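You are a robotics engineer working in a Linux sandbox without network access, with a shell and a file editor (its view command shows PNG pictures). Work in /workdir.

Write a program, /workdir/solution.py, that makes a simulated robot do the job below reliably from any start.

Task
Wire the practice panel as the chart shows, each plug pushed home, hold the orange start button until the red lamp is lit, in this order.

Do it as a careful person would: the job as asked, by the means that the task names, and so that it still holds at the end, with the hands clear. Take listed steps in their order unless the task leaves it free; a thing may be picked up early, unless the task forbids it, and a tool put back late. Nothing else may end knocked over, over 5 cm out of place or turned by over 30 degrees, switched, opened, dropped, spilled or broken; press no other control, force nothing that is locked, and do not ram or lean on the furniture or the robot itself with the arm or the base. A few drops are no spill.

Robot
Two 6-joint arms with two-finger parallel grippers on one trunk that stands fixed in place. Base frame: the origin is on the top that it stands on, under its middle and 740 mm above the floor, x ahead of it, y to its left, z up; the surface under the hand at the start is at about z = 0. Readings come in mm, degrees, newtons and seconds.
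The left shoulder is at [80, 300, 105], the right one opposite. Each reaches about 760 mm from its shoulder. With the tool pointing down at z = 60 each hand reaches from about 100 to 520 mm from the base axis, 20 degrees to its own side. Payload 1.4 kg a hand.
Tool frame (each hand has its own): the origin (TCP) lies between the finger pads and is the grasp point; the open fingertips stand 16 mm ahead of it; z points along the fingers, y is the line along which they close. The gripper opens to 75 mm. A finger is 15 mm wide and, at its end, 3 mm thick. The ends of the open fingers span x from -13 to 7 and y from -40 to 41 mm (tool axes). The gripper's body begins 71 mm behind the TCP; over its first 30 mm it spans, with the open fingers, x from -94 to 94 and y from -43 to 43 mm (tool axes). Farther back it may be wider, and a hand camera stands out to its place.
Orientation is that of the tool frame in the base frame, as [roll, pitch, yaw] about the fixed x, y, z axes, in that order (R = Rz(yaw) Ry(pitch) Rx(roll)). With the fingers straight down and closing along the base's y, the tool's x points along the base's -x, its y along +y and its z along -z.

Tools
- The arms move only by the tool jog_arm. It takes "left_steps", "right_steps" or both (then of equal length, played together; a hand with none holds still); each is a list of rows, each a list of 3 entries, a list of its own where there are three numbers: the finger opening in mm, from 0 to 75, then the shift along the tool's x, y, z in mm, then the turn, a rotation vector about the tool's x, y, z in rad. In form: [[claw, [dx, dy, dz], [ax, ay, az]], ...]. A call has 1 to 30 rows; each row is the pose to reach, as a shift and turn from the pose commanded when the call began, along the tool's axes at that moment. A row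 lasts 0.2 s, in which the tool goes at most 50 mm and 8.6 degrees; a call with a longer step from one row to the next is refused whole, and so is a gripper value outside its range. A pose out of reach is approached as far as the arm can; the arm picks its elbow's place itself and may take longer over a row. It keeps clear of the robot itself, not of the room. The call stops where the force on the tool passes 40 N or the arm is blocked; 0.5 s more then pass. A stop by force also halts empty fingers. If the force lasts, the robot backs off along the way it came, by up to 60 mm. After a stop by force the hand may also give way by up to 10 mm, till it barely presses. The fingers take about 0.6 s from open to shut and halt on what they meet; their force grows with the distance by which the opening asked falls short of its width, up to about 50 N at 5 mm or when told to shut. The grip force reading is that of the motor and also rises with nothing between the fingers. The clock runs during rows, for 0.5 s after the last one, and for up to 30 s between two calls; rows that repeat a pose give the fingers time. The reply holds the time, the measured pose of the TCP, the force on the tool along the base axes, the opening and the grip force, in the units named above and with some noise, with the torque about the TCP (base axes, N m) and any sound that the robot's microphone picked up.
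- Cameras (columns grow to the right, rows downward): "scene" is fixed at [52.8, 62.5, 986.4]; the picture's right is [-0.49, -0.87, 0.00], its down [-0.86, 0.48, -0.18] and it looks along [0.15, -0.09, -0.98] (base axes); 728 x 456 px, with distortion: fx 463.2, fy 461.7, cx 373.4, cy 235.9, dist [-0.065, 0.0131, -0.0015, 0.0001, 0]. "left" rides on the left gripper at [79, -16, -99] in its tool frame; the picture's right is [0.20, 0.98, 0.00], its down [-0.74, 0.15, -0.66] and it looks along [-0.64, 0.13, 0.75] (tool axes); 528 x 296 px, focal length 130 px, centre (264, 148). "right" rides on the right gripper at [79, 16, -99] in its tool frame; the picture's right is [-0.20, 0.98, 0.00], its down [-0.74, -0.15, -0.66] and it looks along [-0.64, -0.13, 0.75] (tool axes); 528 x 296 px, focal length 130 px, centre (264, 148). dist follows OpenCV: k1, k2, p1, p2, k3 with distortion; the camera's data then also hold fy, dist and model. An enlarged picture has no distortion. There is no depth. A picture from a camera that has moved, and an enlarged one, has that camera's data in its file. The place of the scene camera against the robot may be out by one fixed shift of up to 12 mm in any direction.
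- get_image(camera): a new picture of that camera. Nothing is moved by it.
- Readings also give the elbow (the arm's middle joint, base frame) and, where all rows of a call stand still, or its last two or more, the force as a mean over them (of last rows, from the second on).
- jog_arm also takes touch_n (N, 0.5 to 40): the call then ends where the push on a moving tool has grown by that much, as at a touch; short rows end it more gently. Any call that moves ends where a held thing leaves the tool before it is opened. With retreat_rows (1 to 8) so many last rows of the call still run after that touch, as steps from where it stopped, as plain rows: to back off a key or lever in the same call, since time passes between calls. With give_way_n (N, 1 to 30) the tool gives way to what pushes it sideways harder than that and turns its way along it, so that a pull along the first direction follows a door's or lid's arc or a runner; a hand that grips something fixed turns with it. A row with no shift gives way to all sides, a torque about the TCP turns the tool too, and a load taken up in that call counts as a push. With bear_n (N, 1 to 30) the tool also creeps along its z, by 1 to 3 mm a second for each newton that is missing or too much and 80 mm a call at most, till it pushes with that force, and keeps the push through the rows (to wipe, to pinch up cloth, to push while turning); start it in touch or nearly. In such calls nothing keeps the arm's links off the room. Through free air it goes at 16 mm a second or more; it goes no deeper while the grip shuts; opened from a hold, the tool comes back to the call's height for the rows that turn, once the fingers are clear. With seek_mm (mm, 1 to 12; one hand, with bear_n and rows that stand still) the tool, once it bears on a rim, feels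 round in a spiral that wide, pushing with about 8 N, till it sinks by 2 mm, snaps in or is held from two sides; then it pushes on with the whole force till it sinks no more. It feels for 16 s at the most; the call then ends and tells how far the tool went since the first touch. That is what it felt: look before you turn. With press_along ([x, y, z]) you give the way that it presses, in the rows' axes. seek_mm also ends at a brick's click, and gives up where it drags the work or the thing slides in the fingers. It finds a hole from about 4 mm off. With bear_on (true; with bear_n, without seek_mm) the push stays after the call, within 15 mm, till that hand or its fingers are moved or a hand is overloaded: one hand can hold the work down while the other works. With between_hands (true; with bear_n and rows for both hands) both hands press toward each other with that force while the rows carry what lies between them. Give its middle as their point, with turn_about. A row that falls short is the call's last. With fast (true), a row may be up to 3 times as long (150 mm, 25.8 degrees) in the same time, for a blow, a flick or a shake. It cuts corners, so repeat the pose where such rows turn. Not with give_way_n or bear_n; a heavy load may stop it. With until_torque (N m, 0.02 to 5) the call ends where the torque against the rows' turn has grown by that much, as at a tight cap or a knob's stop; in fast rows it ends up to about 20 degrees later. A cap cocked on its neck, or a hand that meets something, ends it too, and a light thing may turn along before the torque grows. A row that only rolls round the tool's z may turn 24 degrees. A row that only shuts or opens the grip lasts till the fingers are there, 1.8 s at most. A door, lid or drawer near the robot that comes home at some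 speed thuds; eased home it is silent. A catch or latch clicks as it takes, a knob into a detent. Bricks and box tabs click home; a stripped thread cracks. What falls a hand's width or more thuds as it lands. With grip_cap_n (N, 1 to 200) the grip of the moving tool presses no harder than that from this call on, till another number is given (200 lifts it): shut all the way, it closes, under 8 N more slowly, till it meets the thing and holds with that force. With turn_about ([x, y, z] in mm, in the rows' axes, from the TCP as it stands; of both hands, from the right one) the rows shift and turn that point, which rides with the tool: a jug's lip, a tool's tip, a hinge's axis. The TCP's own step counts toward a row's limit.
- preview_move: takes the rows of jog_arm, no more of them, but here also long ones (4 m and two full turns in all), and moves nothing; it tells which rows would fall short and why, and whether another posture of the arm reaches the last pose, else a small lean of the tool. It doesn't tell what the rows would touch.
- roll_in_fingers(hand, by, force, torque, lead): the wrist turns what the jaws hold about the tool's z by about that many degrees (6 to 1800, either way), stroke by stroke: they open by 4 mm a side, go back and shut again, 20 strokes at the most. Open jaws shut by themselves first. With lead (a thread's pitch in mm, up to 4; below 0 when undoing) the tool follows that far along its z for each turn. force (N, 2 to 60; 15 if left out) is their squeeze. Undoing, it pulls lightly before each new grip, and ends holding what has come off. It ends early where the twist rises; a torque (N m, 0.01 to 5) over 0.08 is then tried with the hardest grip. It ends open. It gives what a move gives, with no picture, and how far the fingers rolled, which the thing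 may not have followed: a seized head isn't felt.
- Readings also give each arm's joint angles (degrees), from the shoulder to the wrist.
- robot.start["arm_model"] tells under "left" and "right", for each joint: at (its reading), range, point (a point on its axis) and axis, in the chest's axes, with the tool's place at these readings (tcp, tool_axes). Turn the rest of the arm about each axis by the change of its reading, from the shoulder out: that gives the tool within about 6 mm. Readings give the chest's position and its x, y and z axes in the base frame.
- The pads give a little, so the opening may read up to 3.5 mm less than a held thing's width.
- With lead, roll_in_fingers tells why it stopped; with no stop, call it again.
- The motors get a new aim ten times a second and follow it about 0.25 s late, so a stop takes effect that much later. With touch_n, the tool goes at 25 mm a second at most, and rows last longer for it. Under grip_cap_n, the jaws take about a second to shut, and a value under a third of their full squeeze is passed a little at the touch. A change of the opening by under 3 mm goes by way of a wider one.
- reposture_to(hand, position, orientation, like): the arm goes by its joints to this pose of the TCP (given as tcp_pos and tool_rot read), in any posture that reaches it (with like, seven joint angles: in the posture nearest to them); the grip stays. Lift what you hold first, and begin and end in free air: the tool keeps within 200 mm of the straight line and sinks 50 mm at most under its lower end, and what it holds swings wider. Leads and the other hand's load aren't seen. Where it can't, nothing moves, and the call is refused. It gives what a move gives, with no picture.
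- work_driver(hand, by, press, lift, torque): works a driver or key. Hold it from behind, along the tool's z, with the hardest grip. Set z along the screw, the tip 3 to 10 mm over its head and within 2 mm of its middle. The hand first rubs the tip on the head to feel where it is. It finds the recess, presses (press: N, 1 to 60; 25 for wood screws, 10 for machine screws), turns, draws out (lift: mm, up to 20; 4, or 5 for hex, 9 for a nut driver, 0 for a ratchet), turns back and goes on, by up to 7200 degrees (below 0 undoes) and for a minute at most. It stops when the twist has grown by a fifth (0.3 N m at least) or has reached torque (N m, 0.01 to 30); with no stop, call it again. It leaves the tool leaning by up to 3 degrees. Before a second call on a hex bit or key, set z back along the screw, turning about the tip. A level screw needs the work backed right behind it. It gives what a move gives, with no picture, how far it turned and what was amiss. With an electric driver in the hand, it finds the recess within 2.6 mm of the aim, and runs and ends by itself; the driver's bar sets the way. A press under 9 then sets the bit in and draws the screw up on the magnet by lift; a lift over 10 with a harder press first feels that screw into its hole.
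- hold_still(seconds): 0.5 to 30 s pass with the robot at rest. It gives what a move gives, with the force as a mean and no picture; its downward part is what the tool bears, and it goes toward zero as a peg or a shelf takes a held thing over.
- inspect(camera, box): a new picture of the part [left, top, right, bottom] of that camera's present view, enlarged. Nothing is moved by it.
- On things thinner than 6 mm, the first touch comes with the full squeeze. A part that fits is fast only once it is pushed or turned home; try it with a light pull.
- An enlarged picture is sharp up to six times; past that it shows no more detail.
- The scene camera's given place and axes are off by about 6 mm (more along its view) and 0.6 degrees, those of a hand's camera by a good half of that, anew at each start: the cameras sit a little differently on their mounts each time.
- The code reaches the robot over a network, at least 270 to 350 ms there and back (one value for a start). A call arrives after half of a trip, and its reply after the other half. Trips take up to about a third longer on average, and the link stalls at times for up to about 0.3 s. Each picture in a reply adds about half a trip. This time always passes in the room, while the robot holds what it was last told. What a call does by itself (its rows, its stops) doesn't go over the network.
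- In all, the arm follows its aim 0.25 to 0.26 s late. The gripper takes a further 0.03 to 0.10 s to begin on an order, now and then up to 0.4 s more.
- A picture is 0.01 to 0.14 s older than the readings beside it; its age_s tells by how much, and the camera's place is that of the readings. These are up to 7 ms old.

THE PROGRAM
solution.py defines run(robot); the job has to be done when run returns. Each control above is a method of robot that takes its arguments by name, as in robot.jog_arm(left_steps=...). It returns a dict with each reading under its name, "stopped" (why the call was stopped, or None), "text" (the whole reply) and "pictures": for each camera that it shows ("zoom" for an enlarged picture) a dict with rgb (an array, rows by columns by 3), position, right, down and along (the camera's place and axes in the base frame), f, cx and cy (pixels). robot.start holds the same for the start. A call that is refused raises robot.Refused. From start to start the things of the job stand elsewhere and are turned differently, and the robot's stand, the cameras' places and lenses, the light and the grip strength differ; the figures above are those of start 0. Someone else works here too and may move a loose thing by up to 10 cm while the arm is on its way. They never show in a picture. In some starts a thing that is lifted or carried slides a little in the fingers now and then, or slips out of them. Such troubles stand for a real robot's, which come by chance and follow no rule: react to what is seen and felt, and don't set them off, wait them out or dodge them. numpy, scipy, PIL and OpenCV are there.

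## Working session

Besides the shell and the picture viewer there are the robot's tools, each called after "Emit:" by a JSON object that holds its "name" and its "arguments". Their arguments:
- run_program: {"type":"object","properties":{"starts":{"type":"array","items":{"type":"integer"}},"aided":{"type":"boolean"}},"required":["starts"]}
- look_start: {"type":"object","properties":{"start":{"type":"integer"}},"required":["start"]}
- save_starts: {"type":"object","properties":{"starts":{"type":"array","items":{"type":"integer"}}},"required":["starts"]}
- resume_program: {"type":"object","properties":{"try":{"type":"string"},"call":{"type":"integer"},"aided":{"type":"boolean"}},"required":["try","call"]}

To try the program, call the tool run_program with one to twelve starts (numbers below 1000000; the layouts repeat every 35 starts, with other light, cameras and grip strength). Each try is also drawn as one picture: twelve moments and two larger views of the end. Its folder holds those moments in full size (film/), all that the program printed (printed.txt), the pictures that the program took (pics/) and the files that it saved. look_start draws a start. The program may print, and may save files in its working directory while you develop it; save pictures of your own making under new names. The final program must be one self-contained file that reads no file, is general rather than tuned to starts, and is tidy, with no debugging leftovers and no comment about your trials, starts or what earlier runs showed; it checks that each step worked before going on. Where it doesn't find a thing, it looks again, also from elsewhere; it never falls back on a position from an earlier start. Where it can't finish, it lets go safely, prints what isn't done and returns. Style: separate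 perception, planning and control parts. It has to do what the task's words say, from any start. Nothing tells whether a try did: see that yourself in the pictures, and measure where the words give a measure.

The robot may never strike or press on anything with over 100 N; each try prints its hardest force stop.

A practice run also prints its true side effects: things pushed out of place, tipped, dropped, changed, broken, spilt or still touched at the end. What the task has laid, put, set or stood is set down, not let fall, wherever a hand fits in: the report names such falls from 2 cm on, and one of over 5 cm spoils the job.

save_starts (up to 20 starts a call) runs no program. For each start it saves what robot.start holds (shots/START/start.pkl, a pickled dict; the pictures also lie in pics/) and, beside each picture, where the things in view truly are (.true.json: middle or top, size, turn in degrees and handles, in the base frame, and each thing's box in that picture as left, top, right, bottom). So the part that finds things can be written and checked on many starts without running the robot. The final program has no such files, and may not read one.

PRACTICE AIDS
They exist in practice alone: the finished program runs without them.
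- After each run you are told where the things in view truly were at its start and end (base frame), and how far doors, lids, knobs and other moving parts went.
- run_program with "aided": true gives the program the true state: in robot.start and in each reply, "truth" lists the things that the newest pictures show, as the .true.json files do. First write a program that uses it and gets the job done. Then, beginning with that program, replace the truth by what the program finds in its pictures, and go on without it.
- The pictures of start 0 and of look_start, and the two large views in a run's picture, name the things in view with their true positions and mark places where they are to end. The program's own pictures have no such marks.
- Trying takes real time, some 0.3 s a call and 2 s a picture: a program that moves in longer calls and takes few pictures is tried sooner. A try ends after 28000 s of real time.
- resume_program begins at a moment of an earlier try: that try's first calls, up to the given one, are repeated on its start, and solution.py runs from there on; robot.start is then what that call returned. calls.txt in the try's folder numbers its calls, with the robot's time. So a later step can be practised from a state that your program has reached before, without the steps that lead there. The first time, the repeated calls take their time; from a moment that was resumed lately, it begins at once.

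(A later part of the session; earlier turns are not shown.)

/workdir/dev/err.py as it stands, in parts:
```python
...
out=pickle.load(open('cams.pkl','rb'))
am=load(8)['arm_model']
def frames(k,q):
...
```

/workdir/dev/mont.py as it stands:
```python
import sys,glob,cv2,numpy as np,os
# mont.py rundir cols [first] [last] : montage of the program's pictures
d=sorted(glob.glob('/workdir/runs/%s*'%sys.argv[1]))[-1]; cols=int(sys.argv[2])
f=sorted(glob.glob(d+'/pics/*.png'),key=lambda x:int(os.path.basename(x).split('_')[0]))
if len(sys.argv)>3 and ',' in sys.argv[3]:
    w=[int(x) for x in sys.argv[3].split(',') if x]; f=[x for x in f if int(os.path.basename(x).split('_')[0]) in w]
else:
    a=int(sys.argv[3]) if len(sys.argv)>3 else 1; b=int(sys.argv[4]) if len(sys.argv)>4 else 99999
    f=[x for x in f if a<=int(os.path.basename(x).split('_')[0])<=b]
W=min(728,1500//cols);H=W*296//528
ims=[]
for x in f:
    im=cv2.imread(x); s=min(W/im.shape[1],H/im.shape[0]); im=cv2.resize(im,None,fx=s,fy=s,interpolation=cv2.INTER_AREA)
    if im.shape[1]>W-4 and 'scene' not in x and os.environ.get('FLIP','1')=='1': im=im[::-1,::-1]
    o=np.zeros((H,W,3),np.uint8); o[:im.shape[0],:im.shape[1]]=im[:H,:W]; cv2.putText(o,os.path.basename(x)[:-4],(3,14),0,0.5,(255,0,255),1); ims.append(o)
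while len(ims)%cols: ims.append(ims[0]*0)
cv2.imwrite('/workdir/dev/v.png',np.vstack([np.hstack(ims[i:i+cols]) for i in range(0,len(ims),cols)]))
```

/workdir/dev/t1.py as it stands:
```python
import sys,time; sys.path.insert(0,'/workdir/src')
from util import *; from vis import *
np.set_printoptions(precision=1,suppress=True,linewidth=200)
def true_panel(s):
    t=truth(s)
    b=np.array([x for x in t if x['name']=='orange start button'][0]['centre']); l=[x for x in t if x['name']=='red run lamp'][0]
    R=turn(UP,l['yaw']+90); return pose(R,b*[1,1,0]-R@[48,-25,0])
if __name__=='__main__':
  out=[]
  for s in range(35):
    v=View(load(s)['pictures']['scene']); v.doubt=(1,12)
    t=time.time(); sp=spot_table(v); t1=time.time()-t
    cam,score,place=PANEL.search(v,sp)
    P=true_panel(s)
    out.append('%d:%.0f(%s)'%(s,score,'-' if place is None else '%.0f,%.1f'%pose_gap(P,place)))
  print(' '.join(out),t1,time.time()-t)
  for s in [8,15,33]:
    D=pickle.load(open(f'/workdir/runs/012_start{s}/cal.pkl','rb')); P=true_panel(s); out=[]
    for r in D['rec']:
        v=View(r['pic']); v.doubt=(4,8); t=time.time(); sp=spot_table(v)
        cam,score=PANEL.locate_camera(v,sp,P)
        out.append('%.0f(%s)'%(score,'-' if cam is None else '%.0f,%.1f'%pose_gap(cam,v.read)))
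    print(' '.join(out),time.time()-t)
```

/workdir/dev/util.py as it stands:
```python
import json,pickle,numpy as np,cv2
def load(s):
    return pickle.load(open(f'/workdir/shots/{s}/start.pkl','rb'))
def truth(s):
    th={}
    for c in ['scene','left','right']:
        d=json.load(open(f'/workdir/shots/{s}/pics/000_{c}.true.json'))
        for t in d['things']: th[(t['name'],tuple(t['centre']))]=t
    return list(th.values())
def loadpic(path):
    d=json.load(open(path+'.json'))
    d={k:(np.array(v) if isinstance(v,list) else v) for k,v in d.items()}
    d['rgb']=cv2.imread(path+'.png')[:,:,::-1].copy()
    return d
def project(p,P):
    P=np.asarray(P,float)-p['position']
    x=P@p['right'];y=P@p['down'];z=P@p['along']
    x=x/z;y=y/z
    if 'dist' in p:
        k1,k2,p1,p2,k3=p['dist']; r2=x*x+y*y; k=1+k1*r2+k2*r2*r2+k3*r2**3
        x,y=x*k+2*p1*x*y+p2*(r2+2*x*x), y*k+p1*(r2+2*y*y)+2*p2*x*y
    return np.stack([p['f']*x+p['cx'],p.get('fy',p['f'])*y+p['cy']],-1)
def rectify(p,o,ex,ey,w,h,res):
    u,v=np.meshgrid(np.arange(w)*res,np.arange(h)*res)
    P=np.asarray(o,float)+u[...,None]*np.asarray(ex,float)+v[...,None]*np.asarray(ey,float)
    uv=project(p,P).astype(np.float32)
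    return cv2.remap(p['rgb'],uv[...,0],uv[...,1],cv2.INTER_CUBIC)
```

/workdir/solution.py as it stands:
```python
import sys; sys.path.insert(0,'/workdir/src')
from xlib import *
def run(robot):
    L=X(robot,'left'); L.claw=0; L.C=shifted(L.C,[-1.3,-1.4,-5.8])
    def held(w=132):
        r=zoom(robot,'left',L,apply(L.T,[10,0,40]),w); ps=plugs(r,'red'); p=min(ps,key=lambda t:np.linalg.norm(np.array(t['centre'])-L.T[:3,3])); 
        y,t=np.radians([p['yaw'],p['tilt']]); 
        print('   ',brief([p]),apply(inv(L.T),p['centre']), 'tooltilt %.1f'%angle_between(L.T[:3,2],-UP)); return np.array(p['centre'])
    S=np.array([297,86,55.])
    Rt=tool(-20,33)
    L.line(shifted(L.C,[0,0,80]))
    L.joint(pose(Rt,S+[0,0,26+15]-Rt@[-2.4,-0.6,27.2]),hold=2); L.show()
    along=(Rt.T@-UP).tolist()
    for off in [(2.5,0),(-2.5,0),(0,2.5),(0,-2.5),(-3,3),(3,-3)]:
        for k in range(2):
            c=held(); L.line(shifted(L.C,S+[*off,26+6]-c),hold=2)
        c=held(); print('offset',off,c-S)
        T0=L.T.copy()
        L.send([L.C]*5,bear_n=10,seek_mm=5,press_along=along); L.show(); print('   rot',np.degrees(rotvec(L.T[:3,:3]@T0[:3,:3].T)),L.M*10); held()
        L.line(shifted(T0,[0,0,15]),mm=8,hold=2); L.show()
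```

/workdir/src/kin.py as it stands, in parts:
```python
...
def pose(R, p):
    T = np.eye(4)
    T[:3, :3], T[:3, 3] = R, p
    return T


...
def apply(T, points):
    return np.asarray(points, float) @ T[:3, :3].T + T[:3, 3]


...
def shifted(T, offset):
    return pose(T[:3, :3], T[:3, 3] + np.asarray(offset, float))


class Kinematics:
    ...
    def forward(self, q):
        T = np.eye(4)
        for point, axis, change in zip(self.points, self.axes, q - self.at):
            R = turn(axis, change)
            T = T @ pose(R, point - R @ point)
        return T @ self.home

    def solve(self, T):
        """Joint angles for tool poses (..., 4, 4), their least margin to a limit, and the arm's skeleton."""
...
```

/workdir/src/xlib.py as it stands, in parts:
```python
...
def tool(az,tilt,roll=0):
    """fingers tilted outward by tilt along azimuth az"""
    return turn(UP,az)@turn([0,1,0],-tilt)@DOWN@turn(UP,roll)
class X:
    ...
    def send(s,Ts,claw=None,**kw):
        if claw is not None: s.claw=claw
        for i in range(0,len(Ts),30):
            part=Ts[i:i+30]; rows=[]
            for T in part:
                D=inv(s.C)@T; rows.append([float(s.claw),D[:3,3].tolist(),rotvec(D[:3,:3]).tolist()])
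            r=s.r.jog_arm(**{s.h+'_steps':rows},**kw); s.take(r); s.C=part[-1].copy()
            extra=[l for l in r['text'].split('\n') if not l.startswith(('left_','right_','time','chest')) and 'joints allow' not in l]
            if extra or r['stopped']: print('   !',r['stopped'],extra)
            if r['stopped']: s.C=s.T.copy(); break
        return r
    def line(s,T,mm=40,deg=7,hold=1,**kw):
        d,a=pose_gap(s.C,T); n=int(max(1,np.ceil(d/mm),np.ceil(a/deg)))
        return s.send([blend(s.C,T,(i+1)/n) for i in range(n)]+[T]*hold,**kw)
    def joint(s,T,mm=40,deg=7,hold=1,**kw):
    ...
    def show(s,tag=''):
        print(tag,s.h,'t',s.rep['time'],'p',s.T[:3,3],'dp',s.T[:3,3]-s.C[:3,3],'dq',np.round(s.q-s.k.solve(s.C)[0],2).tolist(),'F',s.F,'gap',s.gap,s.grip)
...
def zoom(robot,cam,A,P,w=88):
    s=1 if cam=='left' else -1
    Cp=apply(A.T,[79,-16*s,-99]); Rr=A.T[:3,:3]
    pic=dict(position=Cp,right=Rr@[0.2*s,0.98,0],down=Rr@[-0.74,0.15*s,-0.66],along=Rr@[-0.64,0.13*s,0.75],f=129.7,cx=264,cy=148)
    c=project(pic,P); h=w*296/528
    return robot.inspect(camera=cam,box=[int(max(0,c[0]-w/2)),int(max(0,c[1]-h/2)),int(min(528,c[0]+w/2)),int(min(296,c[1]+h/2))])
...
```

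View /workdir/dev/v.png

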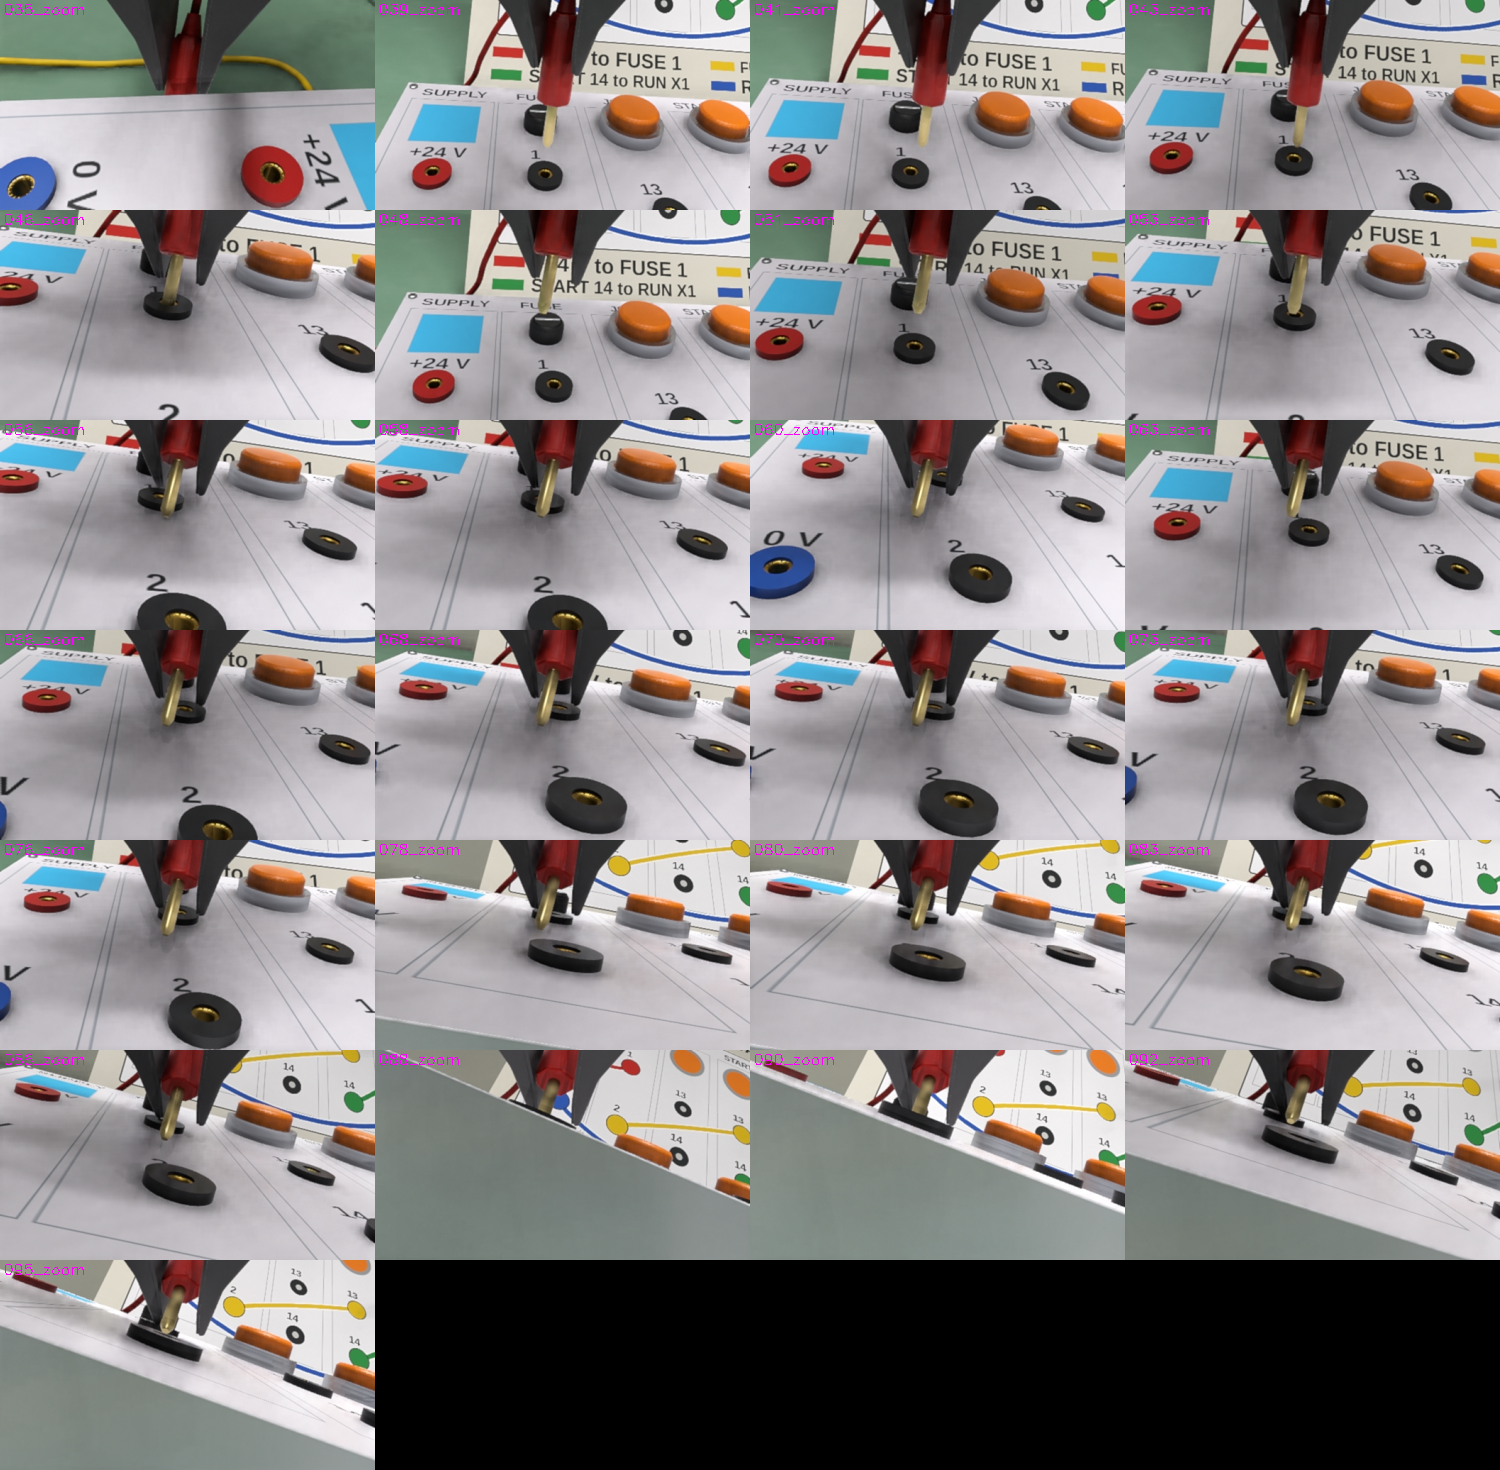

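```bash
cd /workdir && tail -3 runs/015_start34/calls.txt; sed -i 's/for off in .*/for off in [(2.5,0),(-2.5,0),(0,2.5),(0,-2.5)]:/' solution.py
python - <<'E'
import re
s=open('/workdir/src/xlib.py').read()
s=s.replace("print('   !',r['stopped'],extra)","print('   !',[e[:90] for e in extra])")
open('/workdir/src/xlib.py','w').write(s)
s=open('/workdir/solution.py').read()
s=s.replace("        L.line(shifted(T0,[0,0,15]),mm=8,hold=2); L.show()","        if not L.rep['stopped']: break\n        L.line(shifted(T0,[0,0,15]),mm=8,hold=2); L.show()")
open('/workdir/solution.py','w').write(s)
E
```

```text
33 37.6 s inspect
34 39.5 s jog_arm
35 40.0 s inspect
```

Emit:
{"name": "resume_program", "arguments": {"try": "015_start34", "call": 35, "aided": true}}

```text
start 34: the program ran to its end; ended at 112 s after 33 calls; force stops 0; side effects: panel red lead b is still touched; panel red lead is still touched; picture: runs/017_start34/film.png
truly, at the start (base frame, mm): red lead middle [353.0, 325.0, 3.0]; red plug middle [234.0, 353.0, 6.0], turned -92.0 degrees; red plug middle [233.0, 305.0, 6.0], turned -92.0 degrees; yellow lead middle [268.0, 200.0, 3.0]; yellow plug middle [149.0, 226.0, 6.0], turned -91.0 degrees; yellow plug middle [149.0, 178.0, 6.0], turned -91.0 degrees; green lead middle [286.0, -258.0, 3.0]; green plug middle [195.0, -178.0, 6.0], turned -120.0 degrees; green plug middle [171.0, -220.0, 6.0], turned -120.0 degrees; blue lead middle [476.0, -323.0, 3.0]; blue plug middle [367.0, -263.0, 6.0], turned -101.0 degrees; blue plug middle [361.0, -316.0, 6.0], turned -96.0 degrees; orange start button middle [333.0, -15.0, 62.0], slid to -0.0 (shut 0.0, open 4.0); red run lamp middle [333.0, -65.0, 58.0], turned -90.0 degrees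; red pointer knob middle [400.0, 445.0, 16.0], turned -90.0 degrees; steel thumb nut middle [315.0, 485.0, 7.0], turned -90.0 degrees
truly, at the end (base frame, mm): red lead middle [341.0, 149.0, 46.0]; red plug middle [303.0, 75.0, 78.0], turned -106.0 degrees; yellow lead middle [268.0, 200.0, 3.0]; yellow plug middle [149.0, 226.0, 6.0], turned -91.0 degrees; yellow plug middle [149.0, 178.0, 6.0], turned -91.0 degrees; green lead middle [286.0, -258.0, 3.0]; green plug middle [195.0, -178.0, 6.0], turned -120.0 degrees; green plug middle [171.0, -220.0, 6.0], turned -120.0 degrees; blue lead middle [476.0, -323.0, 3.0]; blue plug middle [367.0, -263.0, 6.0], turned -101.0 degrees; blue plug middle [361.0, -316.0, 6.0], turned -96.0 degrees; orange start button middle [333.0, -15.0, 62.0], slid to -0.0 (shut 0.0, open 4.0); red run lamp middle [333.0, -65.0, 58.0], turned -90.0 degrees; orange jog button middle [333.0, 37.0, 62.0], slid to -0.0 (shut 0.0, open 4.0); wiring chart middle [542.0, -72.0, 133.0], turned -89.0 degrees; red pointer knob middle [400.0, 445.0, 16.0], turned -90.0 degrees
truly, parts that move: orange start button slides from 0 (shut) to 4 (open) mm: -0 at the start, -0 to -0 on the way, -0 at the end; orange jog button slides from 0 (shut) to 4 (open) mm: -0 at the start, -0 to -0 on the way, -0 at the end
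dp [0. 0. 0.] dq [-0.0, -0.01, 0.01, -0.09, -0.04, -0.07] F [ 0.5  0.  -1.1] gap 11.1 53.5
   rot [-0.2 -0.1 -0.1] [ 0.  -0.3  0. ]
    [([298.0, 86.0, 67.0], -108.0, 2)] [ 4.2  5.1 27.2] tooltilt 33.6
 left t 56.2 p [285.5  85.9 120. ] dp [-1.9  0.3 -6. ] dq [0.12, 0.37, 0.84, -0.42, -0.03, -0.04] F [ 0.4  0.  -2.3] gap 11.1 54.4
    [([298.0, 86.0, 95.0], -108.0, 3)] [ 3.6  4.7 27.3] tooltilt 32.7
    [([296.0, 86.0, 91.0], -108.0, 3)] [ 4.2  4.5 27.3] tooltilt 32.6
    [([295.0, 86.0, 87.0], -108.0, 3)] [ 3.8  5.1 27.5] tooltilt 32.5
offset (-2.5, 0) [-2.  0. 32.]
   ! ['the left tool went since the first touch: [-0.4, 0.5, -6.0]', 'heard: snap', 'stopped in row 5 (left hand): it sank and bears again, or is held from two sides; the comm']
 left t 70.3 p [285.3  86.4  87.6] dp [0. 0. 0.] dq [0.03, 0.03, 0.09, -0.04, 0.01, 0.04] F [-0.1 -1.1 -0.4] gap 11.1 53.5
   rot [-1.2 -1.8  0.2] [ 0.3 -0.7  0. ]
    [([297.0, 86.0, 63.0], -108.0, 1)] [ 4.8  4.2 26.5] tooltilt 34.6
   ! ['heard: pop']
 left t 73.1 p [282.5  87.8 121. ] dp [ 0.   2.2 -6.3] dq [-0.06, 0.25, 1.09, -0.62, 0.37, -0.28] F [ 0.1  0.6 -0.9] gap 11.1 53.9
    [([295.0, 89.0, 95.0], -108.0, 4)] [ 4.2  5.5 28. ] tooltilt 32.1
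    [([297.0, 86.0, 97.0], -108.0, 3)] [ 4.7  4.2 26.6] tooltilt 32.9
    [([296.0, 88.0, 85.0], -108.0, 3)] [ 4.4  4.1 27.5] tooltilt 32.6
offset (0, 2.5) [-1.  2. 30.]
   ! ['the left tool went since the first touch: [-0.1, 0.3, -4.9]', 'heard: snap', 'stopped in row 5 (left hand): it sank and bears again, or is held from two sides; the comm']
 left t 85.8 p [285.9  86.3  88.7] dp [0. 0. 0.] dq [0.02, -0.01, 0.01, 0.04, -0.06, -0.04] F [-0.6 -1.7 -0.9] gap 11.1 54.4
   rot [-1.2 -1.1 -0.4] [ 0.1 -0.2  0. ]
    [([298.0, 86.0, 64.0], -108.0, 2)] [ 4.3  4.4 26.8] tooltilt 34.0
   ! ['heard: pop']
 left t 88.5 p [283.5  88.5 117.4] dp [-0.7  0.4 -8.2] dq [-0.07, 0.66, 0.99, -0.8, -0.32, -0.06] F [-0.3  0.  -2.4] gap 11.1 54.3
    [([295.0, 89.0, 92.0], -108.0, 4)] [ 4.3  4.5 27.2] tooltilt 31.7
    [([295.0, 88.0, 92.0], -108.0, 4)] [ 3.8  5.2 27.4] tooltilt 31.7
    [([297.0, 84.0, 88.0], -108.0, 4)] [ 4.   6.1 27. ] tooltilt 31.7
offset (0, -2.5) [ 0. -2. 33.]
   ! ['the left tool went since the first touch: [-1.4, -1.8, -1.9]']
 left t 111.6 p [286.4  74.2 100.2] dp [ -1.8  -3.9 -15.4] dq [3.33, -4.98, 10.87, -12.82, 5.69, 2.82] F [ 2.  -1.2  8.7] gap 11.1 54.3
   rot [-4.1 -8.4  2.4] [ 0.8 -2.2  0.7]
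    [([304.0, 75.0, 78.0], -106.0, 6)] [ 2.   6.8 27.4] tooltilt 41.0
```

```bash
cd /workdir && cat runs/017_start34/printed.txt | cut -c1-220; python dev/mont.py 017 4
```

```text
 left t 45.8 p [280.4  93.4 124.5] dp [-1.   1.1  7. ] dq [-0.63, -0.37, -1.4, 1.81, -0.98, 0.04] F [0.5 0.  0.2] gap 11.1 53.6
    [([293.0, 94.0, 99.0], -107.0, 3)] [ 3.8  5.2 27.7] tooltilt 32.5
    [([300.0, 86.0, 93.0], -107.0, 2)] [ 4.   5.2 27. ] tooltilt 33.5
    [([300.0, 86.0, 86.0], -107.0, 2)] [ 3.9  5.1 27.2] tooltilt 33.4
offset (2.5, 0) [ 3.  0. 31.]
   ! ['the left tool went since the first touch: [-1.1, 0.3, -12.0]', 'stopped in row 5 (left hand): it sank and bears again, or is held from two sides; the comm']
 left t 53.5 p [285.6  85.7  92.1] dp [0. 0. 0.] dq [-0.0, -0.01, 0.01, -0.09, -0.04, -0.07] F [ 0.5  0.  -1.1] gap 11.1 53.5
   rot [-0.2 -0.1 -0.1] [ 0.  -0.3  0. ]
    [([298.0, 86.0, 67.0], -108.0, 2)] [ 4.2  5.1 27.2] tooltilt 33.6
 left t 56.2 p [285.5  85.9 120. ] dp [-1.9  0.3 -6. ] dq [0.12, 0.37, 0.84, -0.42, -0.03, -0.04] F [ 0.4  0.  -2.3] gap 11.1 54.4
    [([298.0, 86.0, 95.0], -108.0, 3)] [ 3.6  4.7 27.3] tooltilt 32.7
    [([296.0, 86.0, 91.0], -108.0, 3)] [ 4.2  4.5 27.3] tooltilt 32.6
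    [([295.0, 86.0, 87.0], -108.0, 3)] [ 3.8  5.1 27.5] tooltilt 32.5
offset (-2.5, 0) [-2.  0. 32.]
   ! ['the left tool went since the first touch: [-0.4, 0.5, -6.0]', 'heard: snap', 'stopped in row 5 (left hand): it sank and bears again, or is held from two sides; the comm']
 left t 70.3 p [285.3  86.4  87.6] dp [0. 0. 0.] dq [0.03, 0.03, 0.09, -0.04, 0.01, 0.04] F [-0.1 -1.1 -0.4] gap 11.1 53.5
   rot [-1.2 -1.8  0.2] [ 0.3 -0.7  0. ]
    [([297.0, 86.0, 63.0], -108.0, 1)] [ 4.8  4.2 26.5] tooltilt 34.6
   ! ['heard: pop']
 left t 73.1 p [282.5  87.8 121. ] dp [ 0.   2.2 -6.3] dq [-0.06, 0.25, 1.09, -0.62, 0.37, -0.28] F [ 0.1  0.6 -0.9] gap 11.1 53.9
    [([295.0, 89.0, 95.0], -108.0, 4)] [ 4.2  5.5 28. ] tooltilt 32.1
    [([297.0, 86.0, 97.0], -108.0, 3)] [ 4.7  4.2 26.6] tooltilt 32.9
    [([296.0, 88.0, 85.0], -108.0, 3)] [ 4.4  4.1 27.5] tooltilt 32.6
offset (0, 2.5) [-1.  2. 30.]
   ! ['the left tool went since the first touch: [-0.1, 0.3, -4.9]', 'heard: snap', 'stopped in row 5 (left hand): it sank and bears again, or is held from two sides; the comm']
 left t 85.8 p [285.9  86.3  88.7] dp [0. 0. 0.] dq [0.02, -0.01, 0.01, 0.04, -0.06, -0.04] F [-0.6 -1.7 -0.9] gap 11.1 54.4
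   rot [-1.2 -1.1 -0.4] [ 0.1 -0.2  0. ]
    [([298.0, 86.0, 64.0], -108.0, 2)] [ 4.3  4.4 26.8] tooltilt 34.0
   ! ['heard: pop']
 left t 88.5 p [283.5  88.5 117.4] dp [-0.7  0.4 -8.2] dq [-0.07, 0.66, 0.99, -0.8, -0.32, -0.06] F [-0.3  0.  -2.4] gap 11.1 54.3
    [([295.0, 89.0, 92.0], -108.0, 4)] [ 4.3  4.5 27.2] tooltilt 31.7
    [([295.0, 88.0, 92.0], -108.0, 4)] [ 3.8  5.2 27.4] tooltilt 31.7
    [([297.0, 84.0, 88.0], -108.0, 4)] [ 4.   6.1 27. ] tooltilt 31.7
offset (0, -2.5) [ 0. -2. 33.]
   ! ['the left tool went since the first touch: [-1.4, -1.8, -1.9]']
 left t 111.6 p [286.4  74.2 100.2] dp [ -1.8  -3.9 -15.4] dq [3.33, -4.98, 10.87, -12.82, 5.69, 2.82] F [ 2.  -1.2  8.7] gap 11.1 54.3
   rot [-4.1 -8.4  2.4] [ 0.8 -2.2  0.7]
    [([304.0, 75.0, 78.0], -106.0, 6)] [ 2.   6.8 27.4] tooltilt 41.0
```

View /workdir/dev/v.png

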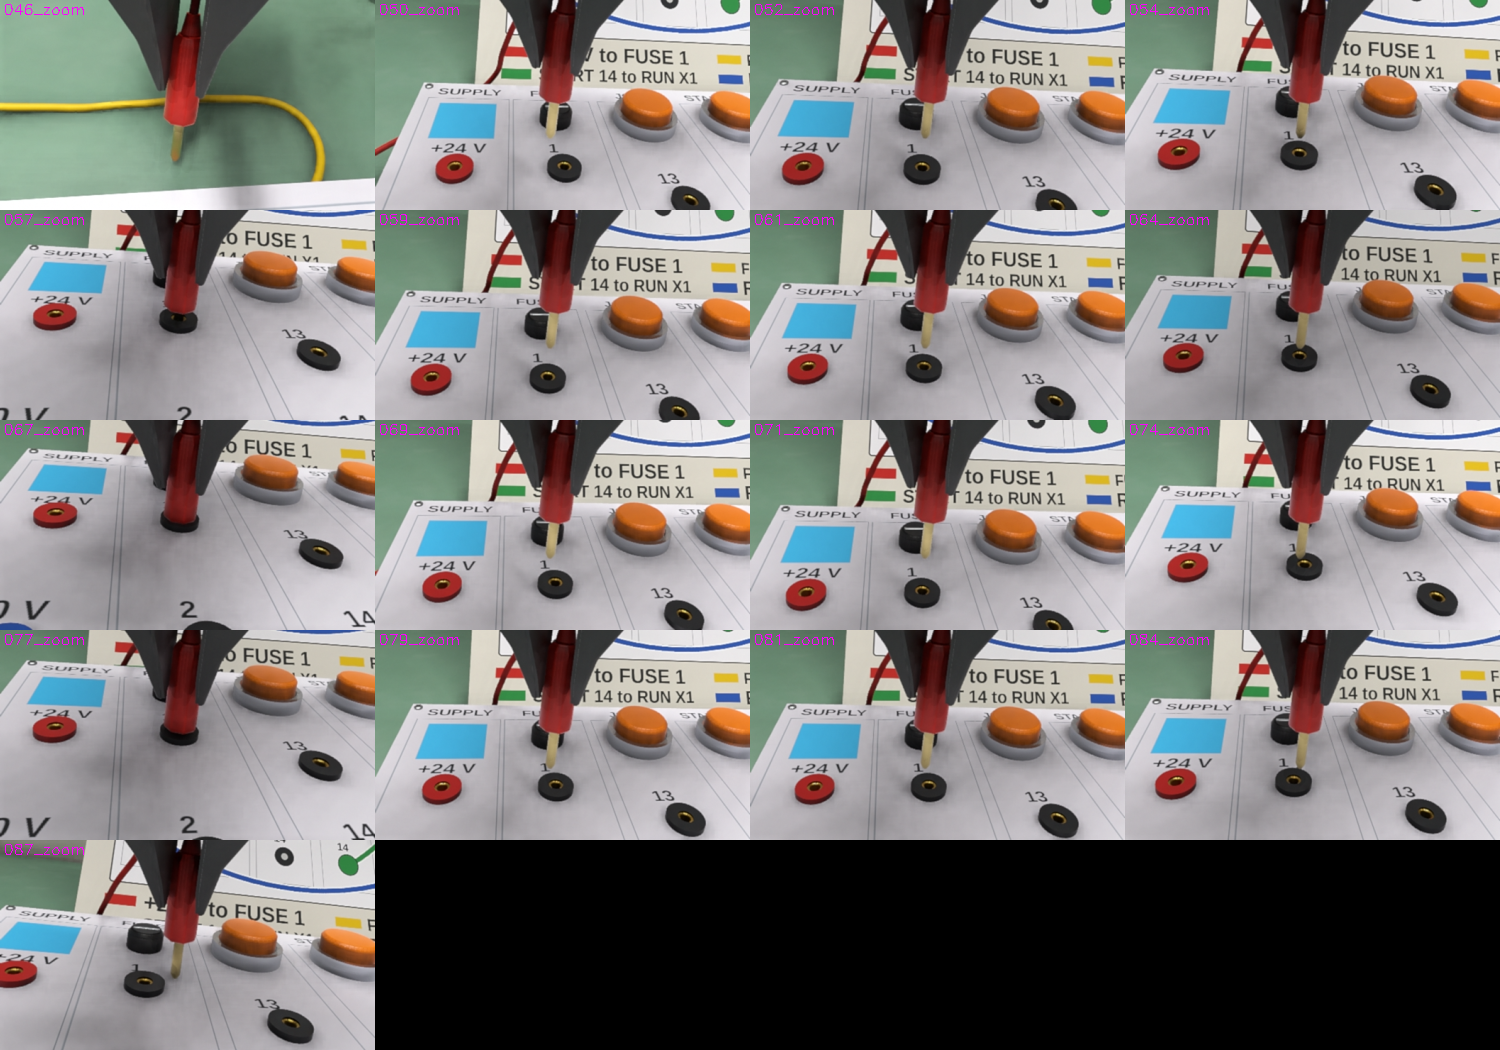

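```bash
cd /workdir
cd dev && cat > lay.py <<'E'
from t1 import *
ims=[]
for s in [0,1,3,7,13,14,23,30,31]:
    P=true_panel(s); p=load(s)['pictures']['scene']
    im=rectify(p,apply(P,[450,750,0]),-P[:3,1],-P[:3,0],500,300,2.8)
    cv2.putText(im,str(s),(3,14),0,0.5,(255,0,255),1)
    for x in range(-300,451,100): cv2.line(im,(0,int((450-x)/2.8)),(6,int((450-x)/2.8)),(255,0,0))
    for y in range(-600,751,100): cv2.line(im,(int((750-y)/2.8),294),(int((750-y)/2.8),300),(255,0,0))
    ims.append(im)
cv2.imwrite('v.png',np.vstack([np.hstack(ims[i:i+3]) for i in (0,3,6)])[:,:,::-1])
for n in ['red plug','yellow plug','green plug','blue plug','wiring chart','red pointer knob','steel thumb nut','orange collar','white cam']:
    A=np.array([apply(inv(true_panel(s)),t['centre']) for s in range(35) for t in truth(s) if t['name']==n]); print(n,len(A),A.min(0),A.max(0))
print([ (s,t['size'],round(t['yaw']-[x for x in truth(s) if x['name']=='red run lamp'][0]['yaw'])) for s in range(35) for t in truth(s) if t['name']=='wiring chart'])
am=load(0)['arm_model']; print(am['left']['range'])
print(load(0).keys()); print(load(0)['text'])
E
python lay.py; grep -h -i -o ".\{60\}\(short\|reach\).\{100\}" ../runs/0*/printed.txt | head -5
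```

```text
red plug 63 [-201.  170.    6.] [ 68. 388.   6.]
yellow plug 69 [-211.   65.    6.] [ 64. 287.   6.]
green plug 68 [-185. -259.    6.] [ 84. -64.   6.]
blue plug 65 [-185. -394.    6.] [  82. -167.    6.]
wiring chart 8 [ 251. -113.  133.] [312.5 119.  133. ]
red pointer knob 29 [115. 435.  16.] [117. 436.  16.]
steel thumb nut 27 [ 30. 475.   7.] [ 30. 535.   7.]
orange collar 10 [130. 510.  11.] [130. 510.  11.]
white cam 3 [-40. 475.   7.] [-40. 475.   7.]
[(0, [420.0, 193.0, 265.0], -4), (1, [420.0, 193.0, 265.0], 4), (16, [420.0, 193.0, 265.0], 0), (17, [420.0, 193.0, 265.0], -4), (21, [420.0, 193.0, 265.0], 7), (23, [420.0, 193.0, 265.0], 4), (30, [420.0, 193.0, 265.0], 3), (31, [420.0, 193.0, 265.0], -6)]
[[-148.0, 173.0], [-88.0, 118.0], [0.0, 0.0], [2.0, 175.0], [-88.0, 88.0], [2.0, 178.0], [-118.0, 118.0]]
dict_keys(['stopped', 'text', 'time', 'left_tcp_pos', 'left_tool_rot', 'left_contact_force', 'left_torque', 'left_finger_gap', 'left_grasp_force', 'left_joint angles', 'left_elbow', 'right_tcp_pos', 'right_tool_rot', 'right_contact_force', 'right_torque', 'right_finger_gap', 'right_grasp_force', 'right_joint angles', 'right_elbow', 'chest position', 'chest axes', 'pictures', 'arm_model'])
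time: 0.0
left_tcp_pos: [396.9, 294.1, 115.3]
left_tool_rot: [-179.3, -0.7, -180.0]
left_contact_force: [0.2, -0.2, -0.2]
left_torque: [-0.04, -0.01, -0.01]
left_finger_gap: 75.0
left_grasp_force: 0.1
left_joint angles: [0.5, 25.0, 0.0, 76.2, 79.4, 89.3, 0.6]
left_elbow: [195.9, 300.5, 343.5]
right_tcp_pos: [397.5, -294.1, 120.7]
right_tool_rot: [179.3, -1.4, -180.0]
right_contact_force: [0.5, -0.3, -2.1]
right_torque: [0.03, -0.02, 0.03]
right_finger_gap: 75.1
right_grasp_force: 0.1
right_joint angles: [0.6, 26.1, 0.0, 73.7, 81.6, 89.2, 0.6]
right_elbow: [197.0, -300.6, 342.6]
chest position: [0.1, -0.1, 104.9]
chest axes: [[1.0, 0.0, 0.0], [0.0, 1.0, 0.0], [0.0, 0.0, 1.0]]
t: row 1 (row 1: joint 4 at its end (1 is at the shoulder); short by 225.0 mm and 40.0 degrees; no clear posture reaches the last pose from here) ['stopped', 'text',
n: row 5 (row 5: joint 3 at its end (1 is at the shoulder); short by 0.0 mm and 0.0 degrees)', 'the left tool went since the first touch: [1.5, -4.6, -5.0]', 'stops 
```

View /workdir/dev/v.png

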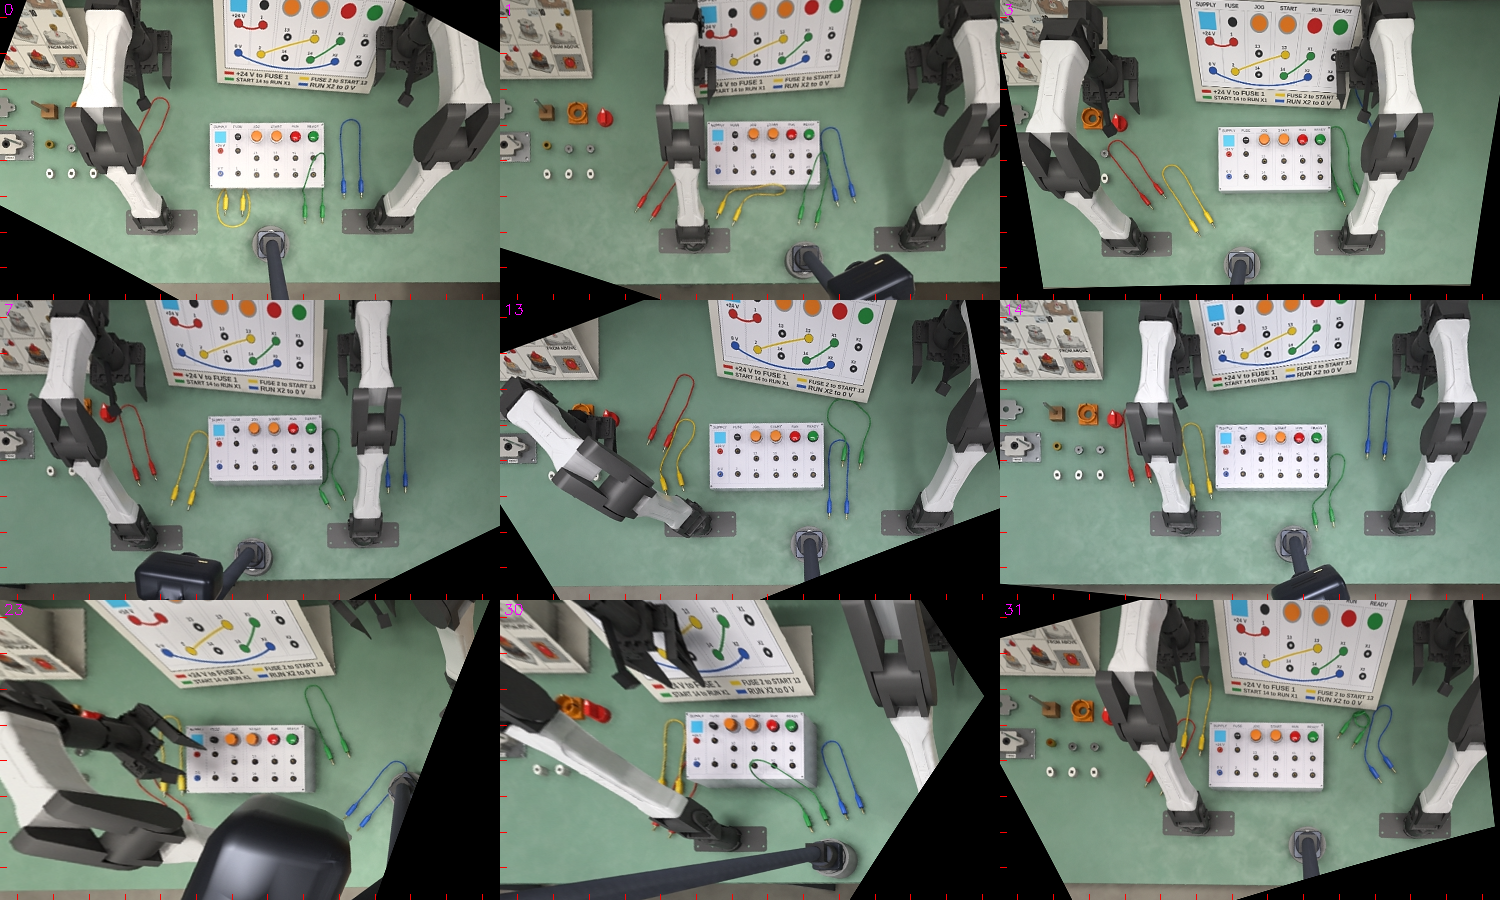

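```bash
cd /workdir && cat > dev/st.py <<'E'
from t1 import *
for s in range(35):
    d=load(s); P=true_panel(s)
    print(s,P[:2,3],*[(np.round(d[h+'_tcp_pos']),np.round(np.array(d[h+'_joint angles'])[[0,1,3,4,5,6]])) for h in ('left','right') if abs(abs(d[h+'_tcp_pos'][1])-294)>8 or abs(d[h+'_tcp_pos'][0]-397)>8])
E
cd dev; python st.py | tr -d 'ary()' | awk 'NF>5'; cd ..
cat > solution.py <<'E'
import sys; sys.path.insert(0,'/workdir/src')
from xlib import *
from vis import *
def run(robot):
    L=X(robot,'left'); R=X(robot,'right')
    b=np.array([t for t in robot.start['truth'] if t['name']=='orange start button'][0]['centre'])*[1,1,0]-[48,-25,0]
    L.joint(pose(tool(0,30),[340,300,200]),claw=0)
    T=pose(tool(-30,33),b+[0,50,100])
    L.joint(T,hold=2); q0=L.k.solve(L.C)[0]; rec=[]; rng=np.random.default_rng(1)
    def note(pic=None): rec.append(dict(qc=L.k.solve(L.C)[0],q=L.k.solve(L.T)[0],qr=L.q,F=L.F,M=L.M,pic=pic,t=L.rep['time']))
    note()
    for i in range(30):
        L.line(L.k.forward(q0+rng.uniform(-1.3,1.3,6)),mm=5,hold=2); note(zoom(robot,'left',L,b+[0,50,52],176)['pictures']['zoom'] if i<20 else None)
    T=pose(tool(-30,33),b+[-28,52,85])
    L.line(T,hold=2); note()
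    for i in range(10):
        L.line(shifted(L.C,[0,0,-4]),hold=2); note()
    L.line(T,hold=2); note()
    pickle.dump(dict(rec=rec,b=b),open('fr.pkl','wb'))
E
```

```text
9 [285. 110.] [205., 520., 115.], [-49.,   4., 103.,  73.,  90., -49.]
13 [235. 110.] [192., 525., 114.], [-52.,   4., 104.,  73.,  90., -52.]
23 [349.7 229.6] [ 300., -242.,  126.], [ 11.,   4., 100.,  76.,  89.,  11.]
```

Emit:
{"name": "run_program", "arguments": {"starts": [8,10,15], "aided": true}}

```text
start 8: the program ran to its end; ended at 85 s after 64 calls; force stops 0; side effects: none; picture: runs/018_start8/film.png
truly, at the start (base frame, mm): red lead middle [393.0, 377.0, 3.0]; red plug middle [272.0, 378.0, 6.0], turned -79.0 degrees; red plug middle [281.0, 331.0, 6.0], turned -79.0 degrees; yellow lead middle [410.0, 294.0, 3.0]; yellow plug middle [292.0, 269.0, 6.0], turned -67.0 degrees; yellow plug middle [310.0, 225.0, 6.0], turned -67.0 degrees; green lead middle [415.0, -205.0, 3.0]; green plug middle [305.0, -186.0, 6.0], turned -90.0 degrees; green plug middle [305.0, -234.0, 6.0], turned -90.0 degrees; blue lead middle [321.0, -269.0, 3.0]; blue plug middle [206.0, -223.0, 6.0], turned -95.0 degrees; blue plug middle [202.0, -271.0, 6.0], turned -95.0 degrees; orange start button middle [333.0, -15.0, 62.0], slid to -0.0 (shut 0.0, open 4.0); red run lamp middle [333.0, -65.0, 58.0], turned -90.0 degrees; red pointer knob middle [400.0, 445.0, 16.0], turned -90.0 degrees; steel thumb nut middle [315.0, 485.0, 7.0], turned -90.0 degrees
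truly, at the end (base frame, mm): red lead middle [393.0, 377.0, 3.0]; red plug middle [272.0, 378.0, 6.0], turned -79.0 degrees; red plug middle [281.0, 331.0, 6.0], turned -79.0 degrees; yellow lead middle [410.0, 294.0, 3.0]; yellow plug middle [292.0, 269.0, 6.0], turned -67.0 degrees; yellow plug middle [310.0, 225.0, 6.0], turned -67.0 degrees; green lead middle [415.0, -205.0, 3.0]; green plug middle [305.0, -186.0, 6.0], turned -90.0 degrees; green plug middle [305.0, -234.0, 6.0], turned -90.0 degrees; blue lead middle [321.0, -269.0, 3.0]; blue plug middle [206.0, -223.0, 6.0], turned -95.0 degrees; blue plug middle [202.0, -271.0, 6.0], turned -95.0 degrees; orange start button middle [333.0, -15.0, 62.0], slid to -0.0 (shut 0.0, open 4.0); red run lamp middle [333.0, -65.0, 58.0], turned -90.0 degrees; orange jog button middle [333.0, 37.0, 62.0], slid to -0.0 (shut 0.0, open 4.0); wiring chart middle [584.0, -28.0, 133.0], turned -94.0 degrees
truly, parts that move: orange start button slides from 0 (shut) to 4 (open) mm: -0 at the start, -0 to -0 on the way, -0 at the end; orange jog button slides from 0 (shut) to 4 (open) mm: -0 at the start, -0 to -0 on the way, -0 at the end

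start 10: the program ran to its end; ended at 91 s after 64 calls; force stops 0; side effects: none; picture: runs/018_start10/film.png
truly, at the start (base frame, mm): red lead middle [463.0, 371.0, 3.0]; red plug middle [342.0, 372.0, 6.0], turned -79.0 degrees; red plug middle [351.0, 325.0, 6.0], turned -79.0 degrees; yellow lead middle [257.0, 178.0, 3.0]; yellow plug middle [157.0, 206.0, 6.0], turned -117.0 degrees; yellow plug middle [136.0, 163.0, 6.0], turned -117.0 degrees; green lead middle [260.0, -178.0, 3.0]; green plug middle [139.0, -177.0, 6.0], turned -79.0 degrees; green plug middle [148.0, -224.0, 6.0], turned -79.0 degrees; blue lead middle [390.0, -339.0, 3.0]; blue plug middle [270.0, -317.0, 6.0], turned -89.0 degrees; blue plug middle [271.0, -365.0, 6.0], turned -89.0 degrees; orange start button middle [333.0, -15.0, 62.0], slid to -0.0 (shut 0.0, open 4.0); red run lamp middle [333.0, -65.0, 58.0], turned -90.0 degrees; red pointer knob middle [400.0, 445.0, 16.0], turned -90.0 degrees; steel thumb nut middle [315.0, 485.0, 7.0], turned -90.0 degrees
truly, at the end (base frame, mm): red lead middle [463.0, 371.0, 3.0]; red plug middle [342.0, 372.0, 6.0], turned -79.0 degrees; red plug middle [351.0, 325.0, 6.0], turned -79.0 degrees; yellow lead middle [257.0, 178.0, 3.0]; yellow plug middle [157.0, 206.0, 6.0], turned -117.0 degrees; yellow plug middle [136.0, 163.0, 6.0], turned -117.0 degrees; green lead middle [260.0, -178.0, 3.0]; green plug middle [139.0, -177.0, 6.0], turned -79.0 degrees; green plug middle [148.0, -224.0, 6.0], turned -79.0 degrees; blue lead middle [390.0, -339.0, 3.0]; blue plug middle [270.0, -317.0, 6.0], turned -89.0 degrees; blue plug middle [271.0, -365.0, 6.0], turned -89.0 degrees; orange start button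 middle [333.0, -15.0, 62.0], slid to -0.0 (shut 0.0, open 4.0); red run lamp middle [333.0, -65.0, 58.0], turned -90.0 degrees; orange jog button middle [333.0, 37.0, 62.0], slid to -0.0 (shut 0.0, open 4.0); wiring chart middle [565.0, 67.0, 133.0], turned -103.0 degrees
truly, parts that move: orange start button slides from 0 (shut) to 4 (open) mm: -0 at the start, -0 to -0 on the way, -0 at the end; orange jog button slides from 0 (shut) to 4 (open) mm: -0 at the start, -0 to -0 on the way, -0 at the end

start 15: the program ran to its end; ended at 89 s after 64 calls; force stops 0; side effects: none; picture: runs/018_start15/film.png
truly, at the start (base frame, mm): red lead middle [402.0, 399.0, 3.0]; red plug middle [279.0, 385.0, 6.0], turned -68.0 degrees; red plug middle [297.0, 340.0, 6.0], turned -68.0 degrees; yellow lead middle [337.0, 190.0, 3.0]; yellow plug middle [233.0, 243.0, 6.0], turned -113.0 degrees; yellow plug middle [214.0, 199.0, 6.0], turned -113.0 degrees; green lead middle [231.0, -262.0, 3.0]; green plug middle [155.0, -167.0, 6.0], turned -130.0 degrees; green plug middle [124.0, -203.0, 6.0], turned -130.0 degrees; blue lead middle [308.0, -320.0, 4.0]; blue plug middle [184.0, -304.0, 6.0], turned -91.0 degrees; blue plug middle [195.0, -351.0, 6.0], turned -86.0 degrees; orange start button middle [333.0, -15.0, 62.0], slid to -0.0 (shut 0.0, open 4.0); red run lamp middle [333.0, -65.0, 58.0], turned -90.0 degrees; red pointer knob middle [400.0, 445.0, 16.0], turned -90.0 degrees; steel thumb nut middle [315.0, 485.0, 7.0], turned -90.0 degrees
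truly, at the end (base frame, mm): red lead middle [402.0, 399.0, 3.0]; red plug middle [279.0, 385.0, 6.0], turned -68.0 degrees; red plug middle [297.0, 340.0, 6.0], turned -68.0 degrees; yellow lead middle [337.0, 190.0, 3.0]; green lead middle [231.0, -262.0, 3.0]; green plug middle [155.0, -167.0, 6.0], turned -130.0 degrees; green plug middle [124.0, -203.0, 6.0], turned -130.0 degrees; blue lead middle [308.0, -320.0, 4.0]; blue plug middle [184.0, -304.0, 6.0], turned -91.0 degrees; blue plug middle [195.0, -351.0, 6.0], turned -86.0 degrees; orange start button middle [333.0, -15.0, 62.0], slid to -0.0 (shut 0.0, open 4.0); red run lamp middle [333.0, -65.0, 58.0], turned -90.0 degrees; orange jog button middle [333.0, 37.0, 62.0], slid to -0.0 (shut 0.0, open 4.0); wiring chart middle [544.0, 61.0, 133.0], turned -95.0 degrees; red pointer knob middle [400.0, 445.0, 16.0], turned -90.0 degrees; white cam middle [245.0, 485.0, 7.0], turned -87.0 degrees
truly, parts that move: orange start button slides from 0 (shut) to 4 (open) mm: -0 at the start, -0 to -0 on the way, -0 at the end; orange jog button slides from 0 (shut) to 4 (open) mm: -0 at the start, -0 to -0 on the way, -0 at the end
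```

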